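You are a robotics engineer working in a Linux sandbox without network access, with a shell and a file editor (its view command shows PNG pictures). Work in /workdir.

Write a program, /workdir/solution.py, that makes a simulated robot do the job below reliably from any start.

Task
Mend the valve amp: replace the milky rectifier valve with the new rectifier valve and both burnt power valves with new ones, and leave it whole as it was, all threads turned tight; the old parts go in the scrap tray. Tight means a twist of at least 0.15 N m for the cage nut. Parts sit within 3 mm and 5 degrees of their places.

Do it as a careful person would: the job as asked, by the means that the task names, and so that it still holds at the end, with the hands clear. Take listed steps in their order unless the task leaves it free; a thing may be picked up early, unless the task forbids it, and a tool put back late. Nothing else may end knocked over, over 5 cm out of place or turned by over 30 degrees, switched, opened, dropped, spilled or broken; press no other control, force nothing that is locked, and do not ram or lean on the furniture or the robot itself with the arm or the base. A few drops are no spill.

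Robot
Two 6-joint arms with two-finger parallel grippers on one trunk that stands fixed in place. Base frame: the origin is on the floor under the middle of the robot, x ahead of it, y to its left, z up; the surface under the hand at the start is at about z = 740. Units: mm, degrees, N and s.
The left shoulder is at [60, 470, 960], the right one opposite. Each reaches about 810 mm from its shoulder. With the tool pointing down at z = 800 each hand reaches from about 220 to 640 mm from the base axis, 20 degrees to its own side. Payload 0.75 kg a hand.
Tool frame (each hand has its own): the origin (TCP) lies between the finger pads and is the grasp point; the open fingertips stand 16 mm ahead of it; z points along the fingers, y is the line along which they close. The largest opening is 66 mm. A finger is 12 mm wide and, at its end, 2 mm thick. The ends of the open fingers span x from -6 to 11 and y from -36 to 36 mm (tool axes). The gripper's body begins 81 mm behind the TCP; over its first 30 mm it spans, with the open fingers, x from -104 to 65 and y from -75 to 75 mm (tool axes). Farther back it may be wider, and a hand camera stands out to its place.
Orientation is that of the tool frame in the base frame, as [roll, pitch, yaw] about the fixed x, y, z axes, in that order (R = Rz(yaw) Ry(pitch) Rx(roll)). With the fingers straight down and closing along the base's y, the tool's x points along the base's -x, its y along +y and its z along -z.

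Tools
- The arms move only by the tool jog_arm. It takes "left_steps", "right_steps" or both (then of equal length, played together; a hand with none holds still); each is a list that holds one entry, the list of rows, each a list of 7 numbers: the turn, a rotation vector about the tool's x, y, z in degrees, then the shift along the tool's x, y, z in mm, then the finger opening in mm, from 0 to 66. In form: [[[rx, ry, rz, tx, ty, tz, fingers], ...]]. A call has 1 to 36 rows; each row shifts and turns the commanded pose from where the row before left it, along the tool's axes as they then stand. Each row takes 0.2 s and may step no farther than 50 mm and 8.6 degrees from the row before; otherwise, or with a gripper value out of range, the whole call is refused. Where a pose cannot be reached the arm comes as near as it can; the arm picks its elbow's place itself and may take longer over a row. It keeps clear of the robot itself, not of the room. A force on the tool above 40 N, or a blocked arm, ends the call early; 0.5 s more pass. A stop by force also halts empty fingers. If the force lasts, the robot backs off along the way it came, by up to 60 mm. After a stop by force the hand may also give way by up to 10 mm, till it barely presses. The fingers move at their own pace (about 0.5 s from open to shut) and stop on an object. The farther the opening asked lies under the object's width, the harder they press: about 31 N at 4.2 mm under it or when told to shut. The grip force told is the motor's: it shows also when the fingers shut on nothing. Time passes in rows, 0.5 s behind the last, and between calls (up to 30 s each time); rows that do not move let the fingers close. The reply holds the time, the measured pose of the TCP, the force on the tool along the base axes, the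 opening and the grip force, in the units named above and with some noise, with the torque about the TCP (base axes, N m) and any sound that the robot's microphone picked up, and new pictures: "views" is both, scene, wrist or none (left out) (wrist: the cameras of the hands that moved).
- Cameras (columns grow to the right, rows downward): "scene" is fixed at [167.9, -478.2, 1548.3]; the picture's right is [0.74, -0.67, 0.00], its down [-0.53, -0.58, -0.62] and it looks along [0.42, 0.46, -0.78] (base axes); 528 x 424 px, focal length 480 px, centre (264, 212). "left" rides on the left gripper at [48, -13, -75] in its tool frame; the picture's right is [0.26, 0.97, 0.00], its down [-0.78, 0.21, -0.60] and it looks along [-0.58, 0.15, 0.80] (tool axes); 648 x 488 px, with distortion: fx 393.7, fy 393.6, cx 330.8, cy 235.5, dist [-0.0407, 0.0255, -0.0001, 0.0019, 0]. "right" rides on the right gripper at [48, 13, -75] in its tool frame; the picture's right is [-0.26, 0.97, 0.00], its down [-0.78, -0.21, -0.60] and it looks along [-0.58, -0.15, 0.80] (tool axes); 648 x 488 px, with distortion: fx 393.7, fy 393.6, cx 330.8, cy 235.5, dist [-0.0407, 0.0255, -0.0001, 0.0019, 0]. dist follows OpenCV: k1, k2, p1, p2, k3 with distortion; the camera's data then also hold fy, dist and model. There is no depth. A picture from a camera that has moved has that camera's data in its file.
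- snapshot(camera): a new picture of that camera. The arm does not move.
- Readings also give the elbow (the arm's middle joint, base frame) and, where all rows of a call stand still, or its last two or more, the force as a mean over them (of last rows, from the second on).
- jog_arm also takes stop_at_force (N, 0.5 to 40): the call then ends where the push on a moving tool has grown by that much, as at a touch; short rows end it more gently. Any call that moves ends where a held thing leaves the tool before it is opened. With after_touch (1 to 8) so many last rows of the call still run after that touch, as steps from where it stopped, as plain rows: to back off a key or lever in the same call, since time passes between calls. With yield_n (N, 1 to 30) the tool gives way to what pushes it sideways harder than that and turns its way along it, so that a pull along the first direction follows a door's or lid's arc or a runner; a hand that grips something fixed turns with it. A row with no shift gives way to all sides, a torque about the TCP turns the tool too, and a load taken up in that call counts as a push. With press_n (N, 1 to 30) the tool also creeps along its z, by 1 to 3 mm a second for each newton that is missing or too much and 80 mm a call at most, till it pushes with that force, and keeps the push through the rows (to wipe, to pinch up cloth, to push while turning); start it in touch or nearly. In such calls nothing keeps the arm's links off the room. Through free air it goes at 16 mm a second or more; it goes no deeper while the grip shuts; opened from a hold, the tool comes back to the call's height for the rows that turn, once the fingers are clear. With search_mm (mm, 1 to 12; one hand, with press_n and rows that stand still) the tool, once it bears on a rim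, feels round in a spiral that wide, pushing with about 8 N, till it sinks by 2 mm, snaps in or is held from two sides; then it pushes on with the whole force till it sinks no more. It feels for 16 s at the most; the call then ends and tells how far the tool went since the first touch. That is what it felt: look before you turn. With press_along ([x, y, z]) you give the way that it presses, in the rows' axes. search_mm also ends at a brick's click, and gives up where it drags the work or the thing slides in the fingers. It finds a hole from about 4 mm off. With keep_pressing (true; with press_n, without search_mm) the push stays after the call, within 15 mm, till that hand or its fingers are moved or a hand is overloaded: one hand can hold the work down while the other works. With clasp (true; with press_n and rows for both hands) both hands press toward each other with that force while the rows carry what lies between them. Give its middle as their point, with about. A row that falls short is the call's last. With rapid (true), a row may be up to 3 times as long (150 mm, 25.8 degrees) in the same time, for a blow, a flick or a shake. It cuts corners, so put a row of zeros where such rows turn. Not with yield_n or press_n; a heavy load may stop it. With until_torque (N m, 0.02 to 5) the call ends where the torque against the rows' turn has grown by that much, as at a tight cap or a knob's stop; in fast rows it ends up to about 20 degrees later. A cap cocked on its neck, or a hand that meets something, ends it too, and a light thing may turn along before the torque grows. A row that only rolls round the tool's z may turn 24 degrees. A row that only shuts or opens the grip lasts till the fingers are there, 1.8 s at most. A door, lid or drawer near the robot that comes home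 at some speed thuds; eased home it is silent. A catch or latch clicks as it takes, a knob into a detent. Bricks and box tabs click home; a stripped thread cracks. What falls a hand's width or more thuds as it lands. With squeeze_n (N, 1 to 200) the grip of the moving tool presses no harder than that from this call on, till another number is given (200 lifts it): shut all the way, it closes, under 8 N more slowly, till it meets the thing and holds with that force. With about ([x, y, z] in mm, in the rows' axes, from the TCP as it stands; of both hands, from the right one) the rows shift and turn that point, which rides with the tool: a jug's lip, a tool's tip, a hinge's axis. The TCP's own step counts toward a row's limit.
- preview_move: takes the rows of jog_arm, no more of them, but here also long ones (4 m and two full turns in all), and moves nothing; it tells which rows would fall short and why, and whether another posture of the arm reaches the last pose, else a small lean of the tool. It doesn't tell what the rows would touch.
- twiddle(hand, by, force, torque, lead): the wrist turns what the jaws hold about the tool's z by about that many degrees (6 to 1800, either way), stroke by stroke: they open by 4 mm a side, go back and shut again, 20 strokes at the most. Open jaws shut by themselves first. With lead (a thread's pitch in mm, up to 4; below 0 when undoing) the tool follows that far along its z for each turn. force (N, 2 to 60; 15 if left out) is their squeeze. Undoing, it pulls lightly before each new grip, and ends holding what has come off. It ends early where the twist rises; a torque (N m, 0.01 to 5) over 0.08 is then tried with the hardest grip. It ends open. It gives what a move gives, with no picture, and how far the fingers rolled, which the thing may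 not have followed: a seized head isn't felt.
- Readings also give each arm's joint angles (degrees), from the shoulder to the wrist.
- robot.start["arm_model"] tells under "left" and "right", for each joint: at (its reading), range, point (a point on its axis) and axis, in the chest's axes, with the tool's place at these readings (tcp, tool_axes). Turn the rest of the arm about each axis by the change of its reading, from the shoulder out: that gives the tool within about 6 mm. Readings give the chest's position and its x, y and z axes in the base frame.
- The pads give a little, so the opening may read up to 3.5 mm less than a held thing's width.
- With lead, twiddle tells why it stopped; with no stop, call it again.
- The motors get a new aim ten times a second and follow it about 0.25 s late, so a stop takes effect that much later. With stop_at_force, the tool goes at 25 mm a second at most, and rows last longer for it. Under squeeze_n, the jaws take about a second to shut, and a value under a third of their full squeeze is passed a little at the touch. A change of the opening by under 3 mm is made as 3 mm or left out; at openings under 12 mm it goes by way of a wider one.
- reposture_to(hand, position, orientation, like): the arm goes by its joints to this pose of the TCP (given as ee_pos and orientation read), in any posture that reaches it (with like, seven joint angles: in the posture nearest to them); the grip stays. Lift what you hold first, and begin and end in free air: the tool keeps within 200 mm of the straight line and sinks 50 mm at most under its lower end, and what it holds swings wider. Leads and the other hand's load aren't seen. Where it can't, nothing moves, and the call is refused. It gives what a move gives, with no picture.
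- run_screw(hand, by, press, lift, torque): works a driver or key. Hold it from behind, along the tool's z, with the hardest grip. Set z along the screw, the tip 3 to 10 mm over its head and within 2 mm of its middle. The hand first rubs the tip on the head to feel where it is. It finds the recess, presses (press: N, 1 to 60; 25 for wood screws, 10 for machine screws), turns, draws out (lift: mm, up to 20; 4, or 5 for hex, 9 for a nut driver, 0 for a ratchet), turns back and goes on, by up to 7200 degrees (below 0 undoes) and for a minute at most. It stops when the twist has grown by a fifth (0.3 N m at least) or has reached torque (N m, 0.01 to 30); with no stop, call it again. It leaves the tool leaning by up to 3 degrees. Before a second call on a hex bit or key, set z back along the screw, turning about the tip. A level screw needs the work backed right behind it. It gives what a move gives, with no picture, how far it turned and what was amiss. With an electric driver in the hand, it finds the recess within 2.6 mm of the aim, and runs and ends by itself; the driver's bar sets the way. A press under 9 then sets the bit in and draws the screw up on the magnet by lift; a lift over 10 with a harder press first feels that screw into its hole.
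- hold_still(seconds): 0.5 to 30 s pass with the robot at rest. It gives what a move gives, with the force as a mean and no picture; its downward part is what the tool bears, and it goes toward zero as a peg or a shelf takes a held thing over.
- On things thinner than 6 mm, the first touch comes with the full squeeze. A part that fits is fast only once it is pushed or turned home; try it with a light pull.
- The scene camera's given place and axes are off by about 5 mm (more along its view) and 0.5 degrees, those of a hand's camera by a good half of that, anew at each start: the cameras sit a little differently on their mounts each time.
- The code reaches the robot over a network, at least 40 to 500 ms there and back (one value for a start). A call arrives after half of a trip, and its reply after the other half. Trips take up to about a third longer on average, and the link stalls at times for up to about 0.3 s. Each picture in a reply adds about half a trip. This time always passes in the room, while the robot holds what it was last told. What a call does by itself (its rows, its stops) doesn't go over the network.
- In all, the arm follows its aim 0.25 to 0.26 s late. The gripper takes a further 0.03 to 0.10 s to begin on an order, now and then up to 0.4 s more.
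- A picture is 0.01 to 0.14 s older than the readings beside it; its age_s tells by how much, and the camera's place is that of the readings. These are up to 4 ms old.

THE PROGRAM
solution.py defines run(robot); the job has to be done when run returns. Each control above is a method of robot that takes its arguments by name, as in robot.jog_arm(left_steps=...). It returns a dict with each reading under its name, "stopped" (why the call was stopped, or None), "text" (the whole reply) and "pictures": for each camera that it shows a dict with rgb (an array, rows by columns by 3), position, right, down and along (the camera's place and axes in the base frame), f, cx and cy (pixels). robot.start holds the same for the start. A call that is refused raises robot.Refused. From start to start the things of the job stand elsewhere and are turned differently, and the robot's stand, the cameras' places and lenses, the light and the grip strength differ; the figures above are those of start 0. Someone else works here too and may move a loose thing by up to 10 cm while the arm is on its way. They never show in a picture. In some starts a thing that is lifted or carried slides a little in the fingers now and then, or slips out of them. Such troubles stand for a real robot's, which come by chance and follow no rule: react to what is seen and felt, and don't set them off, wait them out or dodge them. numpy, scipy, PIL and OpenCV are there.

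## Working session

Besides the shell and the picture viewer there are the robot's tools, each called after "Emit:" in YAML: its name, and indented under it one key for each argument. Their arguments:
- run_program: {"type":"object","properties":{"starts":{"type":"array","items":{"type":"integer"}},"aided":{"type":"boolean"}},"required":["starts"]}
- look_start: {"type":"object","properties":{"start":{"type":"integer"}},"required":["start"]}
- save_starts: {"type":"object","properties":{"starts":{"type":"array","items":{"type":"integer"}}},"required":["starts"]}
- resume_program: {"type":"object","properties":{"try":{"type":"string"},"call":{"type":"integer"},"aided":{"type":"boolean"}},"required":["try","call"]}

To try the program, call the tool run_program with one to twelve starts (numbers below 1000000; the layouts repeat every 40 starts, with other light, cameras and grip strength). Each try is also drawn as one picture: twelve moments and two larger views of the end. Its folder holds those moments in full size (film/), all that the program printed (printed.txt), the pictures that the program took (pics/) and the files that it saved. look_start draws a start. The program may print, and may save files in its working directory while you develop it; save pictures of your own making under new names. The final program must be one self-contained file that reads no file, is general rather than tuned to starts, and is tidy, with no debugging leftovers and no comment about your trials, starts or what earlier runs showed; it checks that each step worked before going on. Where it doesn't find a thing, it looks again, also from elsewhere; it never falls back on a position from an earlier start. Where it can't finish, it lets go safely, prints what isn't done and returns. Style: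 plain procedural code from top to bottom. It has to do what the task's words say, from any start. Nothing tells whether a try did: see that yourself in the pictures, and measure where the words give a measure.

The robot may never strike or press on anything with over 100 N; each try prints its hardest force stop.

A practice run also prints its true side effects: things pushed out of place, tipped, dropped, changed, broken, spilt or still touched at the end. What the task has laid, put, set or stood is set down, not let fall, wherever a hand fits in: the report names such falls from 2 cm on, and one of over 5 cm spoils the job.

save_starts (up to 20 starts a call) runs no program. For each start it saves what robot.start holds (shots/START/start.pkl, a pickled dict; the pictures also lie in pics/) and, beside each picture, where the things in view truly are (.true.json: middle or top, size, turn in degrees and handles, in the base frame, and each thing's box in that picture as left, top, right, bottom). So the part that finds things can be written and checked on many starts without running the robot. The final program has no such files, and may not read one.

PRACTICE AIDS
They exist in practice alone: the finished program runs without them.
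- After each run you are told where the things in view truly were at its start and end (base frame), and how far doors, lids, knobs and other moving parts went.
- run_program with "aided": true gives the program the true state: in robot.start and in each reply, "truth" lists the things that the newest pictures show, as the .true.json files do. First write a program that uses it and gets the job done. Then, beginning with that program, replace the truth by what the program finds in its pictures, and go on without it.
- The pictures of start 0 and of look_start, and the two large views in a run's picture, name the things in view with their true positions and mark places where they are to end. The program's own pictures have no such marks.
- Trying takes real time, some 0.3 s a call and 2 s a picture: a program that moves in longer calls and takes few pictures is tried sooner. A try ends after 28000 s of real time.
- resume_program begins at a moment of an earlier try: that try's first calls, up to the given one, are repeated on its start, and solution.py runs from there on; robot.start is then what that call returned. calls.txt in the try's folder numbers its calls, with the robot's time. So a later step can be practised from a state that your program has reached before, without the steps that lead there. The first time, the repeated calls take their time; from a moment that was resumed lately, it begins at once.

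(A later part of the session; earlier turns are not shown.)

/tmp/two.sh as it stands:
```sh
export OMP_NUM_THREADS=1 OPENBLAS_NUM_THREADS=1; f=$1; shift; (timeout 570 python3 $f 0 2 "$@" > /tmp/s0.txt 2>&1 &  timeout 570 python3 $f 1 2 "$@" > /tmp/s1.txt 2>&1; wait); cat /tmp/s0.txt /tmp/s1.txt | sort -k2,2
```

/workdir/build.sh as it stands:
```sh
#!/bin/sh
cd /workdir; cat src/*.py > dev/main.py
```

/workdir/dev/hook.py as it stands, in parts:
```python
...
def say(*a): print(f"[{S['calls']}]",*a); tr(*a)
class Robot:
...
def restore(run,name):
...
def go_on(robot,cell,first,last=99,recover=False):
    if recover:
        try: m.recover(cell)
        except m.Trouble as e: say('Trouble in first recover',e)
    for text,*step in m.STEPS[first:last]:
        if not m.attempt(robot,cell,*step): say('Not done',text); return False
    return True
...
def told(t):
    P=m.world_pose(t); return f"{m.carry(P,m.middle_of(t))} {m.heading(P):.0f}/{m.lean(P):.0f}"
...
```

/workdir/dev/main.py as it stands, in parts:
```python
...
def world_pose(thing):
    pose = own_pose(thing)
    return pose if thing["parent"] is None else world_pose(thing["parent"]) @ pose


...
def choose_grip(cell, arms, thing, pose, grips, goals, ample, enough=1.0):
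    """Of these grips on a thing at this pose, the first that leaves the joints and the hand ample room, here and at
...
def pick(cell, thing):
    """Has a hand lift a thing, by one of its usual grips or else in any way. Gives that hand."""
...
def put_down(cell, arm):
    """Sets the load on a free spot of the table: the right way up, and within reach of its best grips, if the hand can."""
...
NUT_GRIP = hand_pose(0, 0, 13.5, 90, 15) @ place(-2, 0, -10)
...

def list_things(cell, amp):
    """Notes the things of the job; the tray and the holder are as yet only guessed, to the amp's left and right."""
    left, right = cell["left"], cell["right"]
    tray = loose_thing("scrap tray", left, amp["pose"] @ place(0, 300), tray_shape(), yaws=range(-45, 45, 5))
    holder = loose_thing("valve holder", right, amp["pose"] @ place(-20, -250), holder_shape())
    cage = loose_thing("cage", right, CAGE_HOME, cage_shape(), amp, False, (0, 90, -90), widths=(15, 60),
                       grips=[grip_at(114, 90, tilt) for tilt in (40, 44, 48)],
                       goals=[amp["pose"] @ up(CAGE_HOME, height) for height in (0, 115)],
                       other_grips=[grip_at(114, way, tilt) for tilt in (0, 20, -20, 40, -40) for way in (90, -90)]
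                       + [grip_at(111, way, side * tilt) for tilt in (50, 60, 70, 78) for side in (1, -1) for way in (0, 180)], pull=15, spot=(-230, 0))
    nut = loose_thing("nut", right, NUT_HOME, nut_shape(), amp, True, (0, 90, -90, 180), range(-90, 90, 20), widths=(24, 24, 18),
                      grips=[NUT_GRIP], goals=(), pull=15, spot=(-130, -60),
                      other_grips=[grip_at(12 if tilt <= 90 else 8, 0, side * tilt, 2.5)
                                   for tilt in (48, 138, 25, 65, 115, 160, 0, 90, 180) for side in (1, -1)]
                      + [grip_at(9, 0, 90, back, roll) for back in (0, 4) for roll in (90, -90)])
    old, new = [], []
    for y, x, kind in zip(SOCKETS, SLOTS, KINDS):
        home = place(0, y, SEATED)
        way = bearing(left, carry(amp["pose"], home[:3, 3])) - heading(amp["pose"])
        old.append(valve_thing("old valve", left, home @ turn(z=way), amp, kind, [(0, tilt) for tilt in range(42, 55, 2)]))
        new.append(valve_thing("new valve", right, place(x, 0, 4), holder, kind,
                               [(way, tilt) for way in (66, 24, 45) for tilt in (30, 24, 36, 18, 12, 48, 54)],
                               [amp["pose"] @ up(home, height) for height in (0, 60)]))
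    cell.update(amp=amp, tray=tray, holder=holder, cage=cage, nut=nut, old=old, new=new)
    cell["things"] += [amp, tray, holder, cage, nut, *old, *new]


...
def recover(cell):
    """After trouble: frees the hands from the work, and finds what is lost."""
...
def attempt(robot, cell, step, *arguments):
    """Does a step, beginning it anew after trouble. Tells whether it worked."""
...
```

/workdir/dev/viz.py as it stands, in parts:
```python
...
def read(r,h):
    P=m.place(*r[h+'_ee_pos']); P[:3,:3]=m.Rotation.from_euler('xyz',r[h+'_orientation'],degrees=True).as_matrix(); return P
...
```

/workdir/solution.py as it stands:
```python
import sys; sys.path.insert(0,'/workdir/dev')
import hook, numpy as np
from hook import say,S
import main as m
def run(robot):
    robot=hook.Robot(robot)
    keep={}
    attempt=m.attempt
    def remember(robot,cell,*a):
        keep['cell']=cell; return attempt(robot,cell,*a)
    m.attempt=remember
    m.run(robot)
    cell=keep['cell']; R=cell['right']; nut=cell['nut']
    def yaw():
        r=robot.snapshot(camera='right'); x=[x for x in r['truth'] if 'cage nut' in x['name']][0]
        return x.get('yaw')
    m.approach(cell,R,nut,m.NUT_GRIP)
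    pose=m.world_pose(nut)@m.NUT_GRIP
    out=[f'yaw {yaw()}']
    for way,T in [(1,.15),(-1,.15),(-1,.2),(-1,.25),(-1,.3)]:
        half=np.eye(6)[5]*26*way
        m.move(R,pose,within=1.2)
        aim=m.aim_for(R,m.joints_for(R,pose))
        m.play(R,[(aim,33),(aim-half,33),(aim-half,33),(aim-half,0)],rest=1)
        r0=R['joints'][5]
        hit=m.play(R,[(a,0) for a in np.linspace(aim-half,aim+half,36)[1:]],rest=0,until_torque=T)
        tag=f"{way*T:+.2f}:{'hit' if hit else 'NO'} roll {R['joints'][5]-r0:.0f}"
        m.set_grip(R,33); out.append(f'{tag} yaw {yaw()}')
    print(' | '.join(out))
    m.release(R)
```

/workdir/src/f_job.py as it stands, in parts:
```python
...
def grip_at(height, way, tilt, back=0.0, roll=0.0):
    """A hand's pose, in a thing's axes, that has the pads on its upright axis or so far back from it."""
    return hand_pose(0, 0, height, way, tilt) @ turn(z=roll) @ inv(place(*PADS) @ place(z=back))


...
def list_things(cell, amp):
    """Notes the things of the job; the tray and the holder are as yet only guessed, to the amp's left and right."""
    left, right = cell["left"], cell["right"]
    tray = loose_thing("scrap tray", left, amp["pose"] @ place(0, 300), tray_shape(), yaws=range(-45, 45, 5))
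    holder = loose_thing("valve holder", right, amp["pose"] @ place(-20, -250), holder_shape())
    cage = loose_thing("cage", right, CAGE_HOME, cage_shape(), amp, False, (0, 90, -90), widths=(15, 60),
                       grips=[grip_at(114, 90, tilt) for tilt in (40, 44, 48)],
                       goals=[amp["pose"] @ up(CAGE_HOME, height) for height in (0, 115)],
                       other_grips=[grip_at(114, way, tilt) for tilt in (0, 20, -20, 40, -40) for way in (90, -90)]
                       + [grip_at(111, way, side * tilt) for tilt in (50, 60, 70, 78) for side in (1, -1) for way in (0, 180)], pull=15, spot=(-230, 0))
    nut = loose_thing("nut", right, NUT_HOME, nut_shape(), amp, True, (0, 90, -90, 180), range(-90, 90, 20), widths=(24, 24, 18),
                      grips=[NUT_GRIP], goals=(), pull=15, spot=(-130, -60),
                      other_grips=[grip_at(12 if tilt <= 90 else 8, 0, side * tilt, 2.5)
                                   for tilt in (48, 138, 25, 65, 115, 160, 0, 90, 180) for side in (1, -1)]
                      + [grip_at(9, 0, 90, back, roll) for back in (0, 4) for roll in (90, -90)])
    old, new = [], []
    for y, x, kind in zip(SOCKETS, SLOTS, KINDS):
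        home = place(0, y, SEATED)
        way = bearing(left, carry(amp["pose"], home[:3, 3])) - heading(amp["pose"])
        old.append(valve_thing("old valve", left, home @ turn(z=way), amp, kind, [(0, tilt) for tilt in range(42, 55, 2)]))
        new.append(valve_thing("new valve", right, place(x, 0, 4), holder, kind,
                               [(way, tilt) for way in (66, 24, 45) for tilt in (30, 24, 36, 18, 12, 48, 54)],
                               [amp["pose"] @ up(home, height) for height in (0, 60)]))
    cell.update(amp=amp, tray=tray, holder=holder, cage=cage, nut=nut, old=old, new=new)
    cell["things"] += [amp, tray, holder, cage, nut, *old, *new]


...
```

```bash
cd /workdir && python3 - <<'EOF'
p='src/f_job.py'; s=open(p).read()
i=s.index('''                      other_grips=[grip_at(12 if tilt'''); j=s.index('    old, new = [], []')
s=s[:i]+'''                      other_grips=[grip_at(12 if tilt <= 90 else 8, 0, side * tilt, 2.5, roll) for roll in (0, 25, -25)
                                   for tilt in (48, 138, 25, 65, 115, 160, 0, 90, 180) for side in (1, -1)]
                      + [grip_at(9, 0, 90, back, side * roll) for roll in (90, 70, 110) for back in (0, 4) for side in (1, -1)])
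'''+s[j:]
open(p,'w').write(s)
EOF
./build.sh; sh /tmp/two.sh dev/nutmap.py | cut -c1-200 | awk '{print}' > /tmp/nm.txt; grep -c " ok" /tmp/nm.txt; grep FAIL /tmp/nm.txt; grep deck /tmp/nm.txt | grep " ok" | cut -c1-120
```

```text
69
x 003 front [ 444. -190.  752.] -87/90 FAIL the nut can't be reached 4s
x 007 front [ 441. -110.  752.] 59/90 FAIL the nut can't be reached 4s
x 037 deck [555. -96. 806.] 36/90 FAIL the nut can't be reached 2s
x 039 deck [548. -41. 806.] 16/90 FAIL the nut can't be reached 2s
x 078 deckfree [ 561. -160.  806.] 164/90 FAIL the nut can't be reached 3s
x 035 deck [ 470. -149.  806.] 153/90 ok r.nut 45/90:34/3 down@[ 380. -110.]/90 12s
x 036 deck [ 530. -153.  806.] 159/90 ok r.nut 45/90:30/3 down@[ 380. -117.]/90 8s
x 038 deck [ 563. -160.  806.] 151/90 ok r.nut 0/90:21/1 down@[ 376. -103.]/90 9s
x 040 deck [ 501. -151.  806.] 201/90 ok r.nut 45/90:23/2 down@[ 380. -104.]/90 8s
x 042 deckfree [ 537. -165.  806.] -44/90 ok r.nut -0/90:17/3 down@[ 371. -102.]/90 8s
x 043 deckfree [ 545. -182.  806.] -39/90 ok r.nut -0/90:16/3 down@[ 381. -122.]/90 10s
x 044 deckfree [ 545. -175.  806.] 77/90 ok r.nut -0/138:27/4 down@[ 322. -112.]/90 6s
x 045 deckfree [ 530. -152.  806.] 177/90 ok r.nut 45/90:26/3 down@[ 384. -115.]/90 12s
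x 046 deckfree [ 539. -158.  806.] -125/90 ok r.nut -0/48:12/4 down@[ 371. -105.]/0 9s
x 047 deckfree [ 538. -156.  806.] -36/90 ok r.nut 45/90:21/2 down@[ 380. -116.]/90 11s
x 048 deckfree [ 525. -171.  806.] 165/90 ok r.nut -0/90:22/3 down@[ 379. -103.]/90 10s
x 051 deckfree [ 556. -177.  806.] 176/90 ok r.nut -45/90:19/2 down@[380. -99.]/90 9s
x 052 deckfree [ 495. -157.  806.] -123/90 ok r.nut 17/48:25/3 down@[ 388. -124.]/90 9s
x 053 deckfree [ 513. -187.  806.] 129/90 ok r.nut -0/138:6/4 down@[ 322. -112.]/90 7s
x 054 deckfree [ 548. -184.  806.] 10/90 ok r.nut -0/90:15/4 down@[ 379. -123.]/90 8s
x 056 deckfree [ 489. -155.  806.] -80/90 ok r.nut -0/65:29/2 down@[ 371. -105.]/10 8s
x 057 deckfree [ 517. -188.  806.] -179/90 ok r.nut -0/48:7/3 down@[ 371. -105.]/0 4s
x 059 deckfree [ 553. -171.  806.] -16/90 ok r.nut 45/90:24/3 down@[ 380. -108.]/90 10s
x 060 deckfree [ 535. -156.  806.] -59/90 ok r.nut -11/65:24/3 down@[ 376. -129.]/90 9s
x 061 deckfree [ 545. -174.  806.] 34/90 ok r.nut 19/138:8/4 down@[ 320. -113.]/96 10s
x 062 deckfree [ 540. -170.  806.] 69/90 ok r.nut -0/138:27/4 down@[ 322. -112.]/90 6s
x 063 deckfree [ 537. -190.  806.] -166/90 ok r.nut -0/48:7/4 down@[ 371. -105.]/0 4s
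x 065 deckfree [ 484. -181.  806.] 36/90 ok r.nut -0/115:16/5 down@[ 371. -103.]/90 12s
x 066 deckfree [ 553. -176.  806.] -48/90 ok r.nut 45/90:14/3 down@[ 320. -121.]/90 10s
x 067 deckfree [ 514. -163.  806.] 103/90 ok r.nut 19/138:26/3 down@[ 323. -112.]/90 7s
x 068 deckfree [ 557. -175.  806.] 74/90 ok r.nut 11/115:21/3 down@[ 368. -104.]/90 13s
x 069 deckfree [ 508. -157.  806.] -97/90 ok r.nut -0/65:30/2 down@[ 371. -105.]/10 8s
x 070 deckfree [ 551. -170.  806.] 81/90 ok r.nut 19/138:28/3 down@[ 323. -112.]/90 7s
x 071 deckfree [ 524. -177.  806.] -2/90 ok r.nut -11/115:15/3 down@[ 371. -103.]/90 11s
x 072 deckfree [ 484. -188.  806.] 11/90 ok r.nut -0/138:17/4 down@[ 322. -112.]/90 6s
x 073 deckfree [ 519. -157.  806.] -173/90 ok r.nut 45/90:24/4 down@[ 380. -106.]/90 13s
x 074 deckfree [ 526. -170.  806.] 35/90 ok r.nut 19/138:8/3 down@[ 323. -112.]/90 6s
x 075 deckfree [ 540. -169.  806.] 23/90 ok r.nut -11/115:22/4 down@[ 371. -103.]/90 12s
x 076 deckfree [ 520. -165.  806.] -91/90 ok r.nut -11/65:28/2 down@[ 376. -129.]/90 13s
x 077 deckfree [ 525. -163.  806.] -111/90 ok r.nut -0/65:31/2 down@[ 371. -105.]/10 9s
x 080 deckfree [ 484. -189.  806.] -91/90 ok r.nut -0/48:33/5 down@[ 371. -105.]/0 6s
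```

```bash
cd /workdir && python3 - <<'EOF'
p='src/f_job.py'; s=open(p).read()
i=s.index('''grips=[NUT_GRIP], goals=()'''); j=s.index('    old, new = [], []')
s=s[:i]+'''grips=[NUT_GRIP], goals=(), other_grips=nut_grips(0) + nut_grips(22) + nut_grips(-22), pull=15, spot=(-130, -60))
'''+s[j:]
s=s.replace('''def list_things(cell, amp):''','''def nut_grips(askew):
    """Grips for a nut in any stance, across its rim or else on its faces, and so many degrees askew."""
    tilts = [side * tilt for tilt in (48, 138, 25, 65, 115, 160, 0, 90, 180) for side in (1, -1)]
    return ([grip_at(12 if abs(tilt) <= 90 else 8, 0, tilt, 2.5, askew) for tilt in tilts]
            + [grip_at(9, 0, 90, back, roll + askew) for back in (0, 4) for roll in (90, -90)])


def list_things(cell, amp):''')
open(p,'w').write(s)
EOF
./build.sh
cat > dev/sol_res.py <<'EOF'
import sys; sys.path.insert(0,'/workdir/dev')
import hook
import main as m
def run(robot):
    robot=hook.Robot(robot)
    cell=hook.restore('045_start117','t365'); nut=cell['nut']
    m.recover(cell)
    usual=m.way_to_grip
    def once(cell,grips):
        m.way_to_grip=lambda cell,t: m.choose_grip(cell,[t['arm']],t,m.world_pose(t),grips,(),4)
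        arm=m.pick(cell,nut); hook.say('gap',arm['gap']); m.put_down(cell,arm)
    for tag,grips in [('faces',m.nut_grips(0)[18:]),('faces askew',m.nut_grips(22)[18:]),('faces askew-',m.nut_grips(-22)[20:]),('rim askew',m.nut_grips(22)[14:16]),('rim askew tilt',m.nut_grips(-22)[2:4]),('rim askew tilt 48',m.nut_grips(22)[:2])]:
        hook.say(tag,m.attempt(robot,cell,once,grips),hook.told(nut))
    m.way_to_grip=usual
    hook.go_on(robot,cell,11,12)
EOF
cp dev/sol_res.py solution.py; sed -n 364,367p runs/045_start117/calls.txt
```

```text
364 855.5 s jog_arm
365 857.1 s jog_arm
366 857.2 s snapshot
367 858.4 s hold_still
```

Emit:
resume_program:
  try: "045_start117"
  call: 365
  aided: true

```text
start 117: the program ran to its end; ended at 1573 s after 309 calls; force stops 0; side effects: none; picture: runs/046_start117/film.png
truly, at the start (base frame, mm): valve cage middle [501.0, -50.0, 854.0], turned -90.0 degrees; new rectifier valve middle [586.0, -254.0, 789.0], turned -78.0 degrees; new power valve middle [523.0, -267.0, 785.0], turned -78.0 degrees; new power valve middle [460.0, -280.0, 785.0], turned -78.0 degrees; cage nut middle [501.0, -174.0, 806.0], turned -90.0 degrees; milky rectifier valve middle [501.0, 7.0, 841.0], turned -90.0 degrees; burnt power valve middle [501.0, -50.0, 837.0], turned -90.0 degrees; burnt power valve middle [501.0, -107.0, 837.0], turned -90.0 degrees; scrap tray top [537.0, 230.0, 744.0], turned -90.0 degrees; valve amplifier middle [540.0, -50.0, 800.0], turned -90.0 degrees; valve holder middle [523.0, -267.0, 748.0], turned -78.0 degrees; tailpiece spacer middle [472.0, -385.0, 746.0], turned -90.0 degrees; scrap tray middle [537.0, 230.0, 755.0], turned -90.0 degrees
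truly, at the end (base frame, mm): valve cage middle [501.0, -49.0, 854.0], turned -90.0 degrees; new rectifier valve middle [501.0, 7.0, 841.0], turned -90.0 degrees; new power valve middle [500.0, -50.0, 837.0], turned -91.0 degrees; new power valve middle [500.0, -107.0, 837.0], turned -91.0 degrees; cage nut middle [499.0, -173.0, 812.0], turned -34.0 degrees; milky rectifier valve middle [545.0, 284.0, 760.0], turned -77.0 degrees; burnt power valve middle [540.0, 248.0, 759.0], turned -82.0 degrees; burnt power valve middle [544.0, 190.0, 759.0], turned 87.0 degrees; scrap tray top [537.0, 229.0, 744.0], turned -90.0 degrees; valve holder middle [534.0, -264.0, 748.0], turned -78.0 degrees; valve amplifier middle [539.0, -50.0, 800.0], turned -90.0 degrees; thumb nut middle [527.0, -385.0, 748.0], turned -90.0 degrees; tone knob middle [582.0, -385.0, 750.0], turned -90.0 degrees; volume knob middle [582.0, -440.0, 750.0], turned -90.0 degrees; leaflet middle [790.0, -97.0, 873.0], turned -94.0 degrees; power plug middle [310.0, 515.0, 746.0], turned 80.0 degrees
[387] gap 17.7
[397] faces True [376.2 -97.4 750.7] -179/90
[410] gap 17.9
[411] look failed in put_down
[413] look failed in put_down
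[421] faces askew True [ 378.  -107.1  752. ] -179/90
[433] gap 17.7
[434] look failed in put_down
[436] look failed in put_down
[444] faces askew- True [ 378.5 -100.5  752. ] -179/90
[456] gap 23.9
[467] rim askew True [ 378.9 -107.5  752. ] 113/90
[467] Trouble: the nut can't be reached.
[480] Trouble: the nut can't be reached.
[491] Trouble: the nut can't be reached.
[502] Trouble: the nut can't be reached.
[513] Trouble: the nut can't be reached.
[526] Trouble: the nut can't be reached.
[537] Trouble: the nut can't be reached.
[537] rim askew tilt False [ 382.7 -115.5  749. ] -68/0
[537] Trouble: the nut can't be reached.
[552] Trouble: the nut can't be reached.
[563] Trouble: the nut can't be reached.
[574] Trouble: the nut can't be reached.
[587] Trouble: the nut can't be reached.
[598] Trouble: the nut can't be reached.
[609] Trouble: the nut can't be reached.
[609] rim askew tilt 48 False [ 382.8 -115.4  749. ] -67/0
[611] look failed in sight
[611] Trouble: the nut isn't where it was.
```

```bash
cd /workdir; grep "LOOK\|HUNT\|SETTLE\|APPROACH\|truth cage nut\|set_grip<lift\|lower" runs/046_start117/trace.txt | awk -F'[][ ]' '$2<=505 || $2>=600' | cut -c1-170
```

```text
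[366 0s]   truth cage nut [354.0, -118.0, 751.0] 138.0 90
[373 870s] LOOK survey_view ok amp 0.92/184 r[ 0.2  0.2 -0.1  0.1 -0.1 -0.1] 1.2s
[373 870s] HUNT nut [ 362.4 -110.8  750.9] 50/90 0.74/39 1 views 3s
[375 878s] LOOK survey_view ok amp 0.93/131 r[-0.4  0.2 -0.2 -0.  -0.2 -0. ] 0.9s
[375 878s] HUNT nut [ 362.4 -110.5  750.2] 49/91 0.87/135 2 views 5s
[376 878s] LOOK confirm ok amp 0.95/134 r[-0.6 -0.1 -0.6  0.1 -0.1 -0.1] nut 0.91/95 d[-0.6  0.  -0.4 -0.4  0.1  0.1] 2.7s
[376 878s] SETTLE nut [ 362.6 -110.1  749.6] 49/91 -> [ 362.6 -110.1  752. ] 49/90 
[376 878s]   truth cage nut [354.0, -118.0, 751.0] 138.0 90
[376 878s] APPROACH right nut grip 45/90 [ 362.6 -110.1  752. ] -131/90
[378 889s] LOOK sight ok amp 0.75/56 r[-0.4  0.4 -0.   0.1 -0.1  0.1] nut 0.82/51 d[ 0.1 -0.1  1.2  0.1 -1.   0.2] 0.9s
[380 891s] LOOK sight ok amp 0.72/33 r[ 0.3  0.9  0.4  0.1 -0.   0. ] nut 0.70/81 d[-0.8  0.3  0.3 -0.5  0.1 -0.1] 0.9s
[383 897s] set_grip<lift r 4  [ 349.2 -115.6  756.8] F [-0.6 -1.4  0.1] Tz 0.06 gap 17.7  
[388 906s] LOOK put_down ok amp 0.91/62 r[-0.2  1.   0.2  0.  -0.  -0. ] nut 0.75/92 d[ 0.6 -0.4  0.3  0.1 -0.1 -0.3] 1.0s
[390 920s] LOOK put_down ok amp 0.87/129 r[ 0.2  0.4  0.6  0.  -0.1 -0.2] nut 0.76/99 d[ 0.9  4.3 -0.2  0.1 -0.   1.4] 1.2s
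[392 924s] lower<put_down r 6  [ 366.4 -109.8  765.2] F [-3.1 -1.5  2. ] Tz -0.04 gap 17.7  
[393 926s] lower<put_down r 4  [ 367.2 -109.3  763.3] F [-3.1 -2.3  3.4] Tz -0.02 gap 17.7  
[396 932s] SETTLE nut [377.3 -97.9 751.1] -179/90 -> [377.3 -97.9 751.1] -179/90 
[396 932s]   truth cage nut [368.0, -105.0, 751.0] 91.0 90
[397 932s] LOOK sight ok amp 0.89/162 r[-0.1  1.1 -0.5  0.  -0.  -0.1] nut 0.91/33 d[0.6 0.1 1.1 0.2 0.  0.1] 1.1s
[397 932s] SETTLE nut [376.2 -97.4 750.7] -179/90 -> [376.2 -97.4 750.7] -179/90 
[397 932s]   truth cage nut [368.0, -105.0, 751.0] 91.0 90
[397 932s] APPROACH right nut grip 180/90 [376.2 -97.4 750.7] -179/90
[399 938s] LOOK sight ok amp 0.98/189 r[ 0.2  0.5 -1.1 -0.   0.   0. ] nut 0.67/90 d[ 0.4 -0.9  0.4 -0.9  0.2 -0.3] 1.2s
[401 941s] LOOK sight ok amp 0.95/166 r[-0.1  0.5 -0.5  0.1 -0.  -0. ] nut 0.85/116 d[ 1.1 -0.2 -0.3 -0.4 -0.5  0. ] 1.0s
[406 951s] set_grip<lift r 4  [ 368.7 -107.1  761.2] F [ 0.1 -0.1  0.2] Tz -0.02 gap 17.9  
[411 959s] LOOK put_down FAILED amp 0.92/103 r[ 0.2  0.5 -0.3 -0.  -0.  -0.1] nut 0.21/113 d[ 0.  0.  0.  0.  0. -0.] 2.2s
[413 966s] LOOK put_down FAILED amp 1.00/53 r[ 0.3  0.5 -0.2  0.  -0.1 -0.1] nut 0.23/110 d[ 0.  0.  0.  0.  0. -0.] 2.1s
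[415 971s] lower<put_down r 6  [ 369.6 -112.   763.1] F [0.3 0.7 0.7] Tz -0.01 gap 17.9  
[416 972s] lower<put_down r 4  [ 370.5 -111.   762. ] F [-1.5 -1.4  0.8] Tz -0.01 gap 17.9  
[417 974s] lower<put_down r 4  [ 371.  -110.5  761.8] F [-2.8 -3.1  3.2] Tz 0.01 gap 17.9  
[420 980s] SETTLE nut [ 378.2 -103.2  750.3] -157/90 -> [ 378.2 -103.2  752. ] -157/90 
[420 980s]   truth cage nut [370.0, -115.0, 751.0] 89.0 90
[421 980s] LOOK sight ok amp 0.94/172 r[-0.   0.6 -0.4 -0.1 -0.  -0. ] nut 0.78/60 d[ 1.1  6.9  2.3 22.   1.1  1.4] 1.6s
[421 980s] SETTLE nut [ 378.  -107.1  750.7] -179/91 -> [ 378.  -107.1  752. ] -179/90 
[421 980s]   truth cage nut [370.0, -115.0, 751.0] 89.0 90
[421 980s] APPROACH right nut grip 0/90 [ 378.  -107.1  752. ] -179/90
[423 984s] LOOK sight ok amp 1.00/84 r[-0.1  1.  -0.4  0.1 -0.  -0. ] nut 0.90/42 d[ 1.4  0.2  0.1  0.6  0.5 -0. ] 0.9s
[425 986s] LOOK sight ok amp 0.95/63 r[-0.1  0.6  0.2  0.2 -0.  -0.1] nut 0.82/69 d[ 0.5  0.1 -0.4 -0.3  1.  -0.2] 0.9s
[428 992s] set_grip<lift r 4  [ 369.5 -116.2  763.3] F [-1.1 -0.9 -0.1] Tz 0.05 gap 17.7  
[434 1003s] LOOK put_down FAILED amp 0.95/68 r[ 0.2  0.8 -0.5  0.1 -0.  -0.1] nut 0.14/67 d[ 0. -0.  0.  0.  0. -0.] 1.6s
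[436 1008s] LOOK put_down FAILED amp 1.00/59 r[ 0.2  0.9 -0.7  0.1 -0.1 -0.1] nut 0.30/92 d[ 0. -0.  0.  0.  0. -0.] 1.8s
[438 1014s] lower<put_down r 6  [ 370.7 -111.9  765.6] F [ 0.2 -0.1  0.8] Tz 0.02 gap 17.7  
[439 1015s] lower<put_down r 4  [ 370.8 -111.8  763.2] F [-0.2 -0.3  6. ] Tz -0.01 gap 17.7  
[440 1016s] lower<put_down r 4  [ 371.6 -111.1  763. ] F [-2.8 -3.   9.2] Tz 0.02 gap 17.7  
[443 1022s] SETTLE nut [ 378.8 -102.6  749.6] 159/90 -> [ 378.8 -102.6  752. ] 159/90 
[443 1022s]   truth cage nut [371.0, -109.0, 751.0] 91.0 90
[444 1022s] LOOK sight ok amp 0.94/176 r[ 0.1  0.5 -0.7 -0.1 -0.   0. ] nut 0.97/49 d[  2.6  -5.1   1.7 -21.6   1.8  -0.2] 1.4s
[444 1022s] SETTLE nut [ 378.5 -100.5  749.1] -179/92 -> [ 378.5 -100.5  752. ] -179/90 
[444 1022s]   truth cage nut [371.0, -109.0, 751.0] 91.0 90
[444 1022s] APPROACH right nut grip 0/90 [ 378.5 -100.5  752. ] -179/90
[446 1028s] LOOK sight ok amp 0.37/10 r[ 0.2  1.2 -0.3  0.2 -0.1 -0. ] nut 0.76/93 d[ 2.7  0.7  0.3 -0.8  0.7  0.2] 0.9s
[448 1030s] LOOK sight ok amp 0.00/0 r[-0.3  1.  -0.   0.1 -0.  -0. ] nut 0.84/125 d[-0.2  0.   0.2 -0.2  0.4  0. ] 0.9s
[452 1038s] set_grip<lift r 4  [ 363.3 -112.   759.2] F [-0.5 -1.4  0. ] Tz 0.02 gap 23.9  
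[457 1046s] LOOK put_down ok amp 0.00/0 r[-0.   1.2 -0.3  0.1 -0.   0. ] nut 0.82/154 d[-1.1 -0.3  0.1  0.1 -1.4 -0.6] 0.9s
[459 1054s] LOOK put_down ok amp 0.98/60 r[-0.   0.8 -0.3  0.1 -0.  -0.1] nut 0.84/153 d[-0.1  0.  -0.1  0.2 -0.6 -0.2] 1.0s
[461 1058s] lower<put_down r 6  [ 371.1 -111.6  760.8] F [-3.5 -4.   1.2] Tz 0.01 gap 23.9  
[462 1059s] lower<put_down r 4  [ 371.2 -111.5  758.8] F [0.6 0.4 6.2] Tz 0.0 gap 23.9  
[463 1061s] lower<put_down r 4  [ 371.3 -111.2  758.5] F [-0.3  0.3 11.7] Tz 0.0 gap 23.8  
[466 1067s] SETTLE nut [ 379.9 -107.2  750.1] 113/89 -> [ 379.9 -107.2  752. ] 113/90 
[466 1067s]   truth cage nut [371.0, -116.0, 751.0] 21.0 90
[467 1067s] LOOK sight ok amp 0.95/165 r[ 0.3  0.4 -0.2 -0.  -0.  -0. ] nut 0.76/99 d[ 1.8  1.1  0.   0.3 -0.2  0.3] 1.0s
[467 1067s] SETTLE nut [ 378.9 -107.5  750.2] 113/90 -> [ 378.9 -107.5  752. ] 113/90 
[467 1067s]   truth cage nut [371.0, -116.0, 751.0] 21.0 90
[468 1067s]   truth cage nut [371.0, -116.0, 751.0] 21.0 90
[475 1079s] LOOK survey_view ok amp 0.91/215 r[ 0.5  0.3 -0.1  0.1 -0.  -0.1] 1.1s
[475 1079s] HUNT nut [ 376.4 -105.1  748.5] 1/179 0.44/52 1 views 3s
[477 1087s] LOOK survey_view ok amp 0.88/173 r[-0.6 -0.4 -0.1  0.1 -0.   0. ] 1.1s
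[477 1087s] HUNT nut [ 378.3 -104.4  752.3] 12/91 0.54/77 2 views 4s
[479 1097s] LOOK survey_view ok amp 1.00/171 r[ 0.4  0.5 -0.4 -0.1 -0.1 -0.1] 0.9s
[479 1097s] HUNT nut [ 379.  -107.6  750.9] -68/90 0.80/131 2 views 5s
[480 1097s] LOOK confirm ok amp 1.00/176 r[-0.4 -0.5 -0.8 -0.  -0.1  0. ] nut 0.84/92 d[-0.3  0.3  0.  -0.3  0.2  0. ] 3.0s
[480 1097s] SETTLE nut [ 379.3 -107.5  750.6] -68/89 -> [ 379.3 -107.5  752. ] -68/90 
[480 1097s]   truth cage nut [371.0, -116.0, 751.0] 21.0 90
[481 1097s]   truth cage nut [371.0, -116.0, 751.0] 21.0 90
[488 1115s] LOOK survey_view ok amp 0.91/214 r[ 0.4  0.3 -0.2  0.   0.1 -0. ] 1.1s
[488 1115s] HUNT nut [ 375.7 -105.8  751. ] 51/90 0.50/44 1 views 3s
[490 1122s] LOOK survey_view ok amp 1.00/159 r[-0.1  0.2 -0.2 -0.1 -0.2 -0.1] 0.9s
[490 1122s] HUNT nut [ 379.2 -107.5  750.7] -68/89 0.82/130 2 views 5s
[491 1122s] LOOK confirm ok amp 0.99/162 r[-0.6 -0.4 -0.5  0.  -0.1  0.1] nut 0.80/92 d[-0.6  0.4  0.3 -0.  -0.5 -0.2] 2.8s
[491 1122s] SETTLE nut [ 379.5 -107.1  750. ] -68/90 -> [ 379.5 -107.1  752. ] -68/90 
[491 1122s]   truth cage nut [371.0, -116.0, 751.0] 21.0 90
[492 1122s]   truth cage nut [371.0, -116.0, 751.0] 21.0 90
[499 1140s] LOOK survey_view ok amp 0.90/213 r[-0.   0.1 -0.1  0.2  0.  -0. ] 1.1s
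[499 1140s] HUNT nut [ 376.2 -105.5  751.3] 51/91 0.48/44 1 views 3s
[501 1148s] LOOK survey_view ok amp 0.98/162 r[-0.5  0.5 -0.2 -0.  -0.2 -0. ] 0.9s
[501 1148s] HUNT nut [ 379.2 -107.5  750.7] -67/89 0.85/128 2 views 5s
[502 1148s] LOOK confirm ok amp 0.97/163 r[-0.   0.2 -0.  -0.  -0.1  0. ] nut 0.81/94 d[-1.   0.5  0.4 -0.6 -0.5  0. ] 2.8s
[502 1148s] SETTLE nut [ 379.5 -106.9  749.6] -68/90 -> [ 379.5 -106.9  752. ] -68/90 
[502 1148s]   truth cage nut [371.0, -116.0, 751.0] 21.0 90
[503 1148s]   truth cage nut [371.0, -116.0, 751.0] 21.0 90
[606 1408s] LOOK survey_view ok amp 0.89/215 r[ 0.4  0.1 -0.2  0.1  0.  -0.1] 1.1s
[606 1408s] HUNT nut [ 376.4 -105.3  748.2] 1/179 0.50/52 1 views 3s
[608 1416s] LOOK survey_view ok amp 0.99/159 r[-0.1  0.3 -0.1 -0.  -0.2  0. ] 0.9s
[608 1416s] HUNT nut [ 379.2 -107.4  750.6] -67/89 0.83/126 2 views 5s
[609 1416s] LOOK confirm ok amp 0.99/163 r[-0.8 -0.3 -0.9  0.  -0.1  0. ] nut 0.84/96 d[-0.5  0.2  0.2 -0.  -0.4 -0.3] 2.8s
[609 1416s] SETTLE nut [ 379.3 -107.1  750. ] -67/89 -> [ 379.3 -107.1  752. ] -67/90 
[609 1416s]   truth cage nut [371.0, -116.0, 751.0] 21.0 90
[609 1416s] APPROACH right nut grip 90/15 [ 382.8 -115.4  749. ] -67/0
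[611 1427s] LOOK sight FAILED amp 0.87/224 r[-0.1 -0.4 -0.4 -0.  -0.1 -0. ] nut 0.25/103 d[0. 0. 0. 0. 0. 0.] 2.6s
[612 1427s]   truth cage nut [371.0, -116.0, 751.0] 21.0 90
[619 1440s] LOOK survey_view ok amp 0.90/210 r[ 0.2  0.2 -0.4  0.1 -0.  -0.1] 1.1s
[619 1440s] HUNT nut [ 376.6 -107.5  750.9] -9/90 0.47/43 1 views 3s
[621 1448s] LOOK survey_view ok amp 0.97/163 r[-0.1  0.4 -0.3 -0.1 -0.1 -0. ] 0.9s
[621 1448s] HUNT nut [ 379.4 -107.3  750.4] -68/89 0.83/123 2 views 5s
[622 1448s] LOOK confirm ok amp 0.99/164 r[-0.5 -0.6 -0.6  0.  -0.1 -0. ] nut 0.81/91 d[-0.8  0.3  0.2 -0.2 -0.4 -0. ] 2.8s
[622 1448s] SETTLE nut [ 379.6 -107.   749.5] -68/90 -> [ 379.6 -107.   752. ] -68/90 
[622 1448s]   truth cage nut [371.0, -116.0, 751.0] 21.0 90
[622 1448s] APPROACH right nut grip -0/48 [ 379.6 -107.   752. ] -68/90
[625 1463s] LOOK sight ok amp 0.77/88 r[-0.9  0.4  0.6 -0.1  0.  -0.1] nut 0.93/102 d[-1.9 -0.6 -2.5 -0.2 -0.6  0.5] 1.0s
[627 1466s] LOOK sight ok amp 0.75/58 r[-1.5  0.3  0.2 -0.   0.   0. ] nut 0.78/135 d[0.4 0.1 0.1 0.3 0.4 0.1] 1.0s
[630 1472s] set_grip<lift r 4  [ 371.1 -112.   761.9] F [ 2.1  4.3 -0.4] Tz -0.03 gap 21.5  
[635 1480s] LOOK put_down ok amp 0.84/43 r[-0.8  0.4  0.5  0.   0.1  0. ] nut 0.80/147 d[ 0.1 -0.   1.6  0.   0.3  0. ] 1.0s
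[638 1492s] LOOK put_down ok amp 0.97/106 r[-0.3  0.2 -0.8  0.1 -0.1 -0. ] nut 0.82/149 d[ 0.1  0.1  0.3 -0.1 -0.3 -0. ] 1.0s
[640 1496s] lower<put_down r 6  [ 372.9 -111.5  758.6] F [-3.4 -5.8  1.7] Tz -0.02 gap 21.5  
[641 1497s] lower<put_down r 4  [ 373.  -111.1  757.2] F [-3.4 -6.3  3.2] Tz -0.07 gap 21.5  
[644 1503s] SETTLE nut [ 382.8 -108.6  749.7] 121/3 -> [ 382.8 -108.6  749. ] 121/0 
[644 1503s]   truth cage nut [375.0, -117.0, 749.0] 142.0 0
[645 1503s] LOOK sight ok amp 0.98/105 r[ 0.2  0.6  0.   0.1 -0.   0. ] nut 0.95/107 d[-0.   0.2  0.   0.   0.  -0.1] 1.0s
[645 1503s] SETTLE nut [ 382.6 -108.7  749. ] 121/0 -> [ 382.6 -108.7  749. ] 121/0 
[645 1503s]   truth cage nut [375.0, -117.0, 749.0] 142.0 0
[645 1503s] APPROACH right nut grip 90/15 [ 382.6 -108.7  749. ] -179/0
[648 1514s] LOOK sight ok amp 1.00/33 r[-0.6  0.4  0.7  0.1  0.1  0. ] nut 0.99/100 d[-0.4  0.4  0.   0.   0.  -0.1] 0.9s
[650 1517s] LOOK sight ok amp 0.87/22 r[-1.   0.4 -0.1  0.   0.1 -0.1] nut 0.98/129 d[ 0.1 -0.3  0.   0.   0.  -0.2] 0.9s
[653 1523s] set_grip<lift r 4  [ 377.6 -119.1  764.6] F [2.  2.4 0.2] Tz 0.02 gap 22.6  
[663 1554s] LOOK mate ok amp 0.61/101 r[-0.2  1.1  1.1 -0.2 -0.1 -0. ] nut 0.91/160 d[ 0.1 -1.5 -0.4 -0.8 -0.  -0. ] 1.4s
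[668 1562s] LOOK mate ok amp 0.60/94 r[-0.   0.7 -0.5  0.  -0.1 -0. ] nut 0.93/159 d[ 0.  -0.  -0.  -0.1 -0.   0. ] 1.2s
[674 1573s] LOOK check_home ok amp 0.78/259 r[ 0.5  0.3 -0.6  0.1 -0.3  0. ] nut 0.82/103 d[-0.3  0.3 -0.8  0.   0.   0. ] 1.3s
```

```bash
cd /workdir && wc -l src/*.py && cat build.sh && cat /tmp/two.sh
```

```text
  104 src/a_geom.py
   99 src/b_shapes.py
  375 src/c_vision.py
  277 src/d_arm.py
  238 src/e_look.py
  421 src/f_job.py
   51 src/g_run.py
 1565 total
#!/bin/sh
cd /workdir; cat src/*.py > dev/main.py
export OMP_NUM_THREADS=1 OPENBLAS_NUM_THREADS=1; f=$1; shift; (timeout 570 python3 $f 0 2 "$@" > /tmp/s0.txt 2>&1 &  timeout 570 python3 $f 1 2 "$@" > /tmp/s1.txt 2>&1; wait); cat /tmp/s0.txt /tmp/s1.txt | sort -k2,2
```

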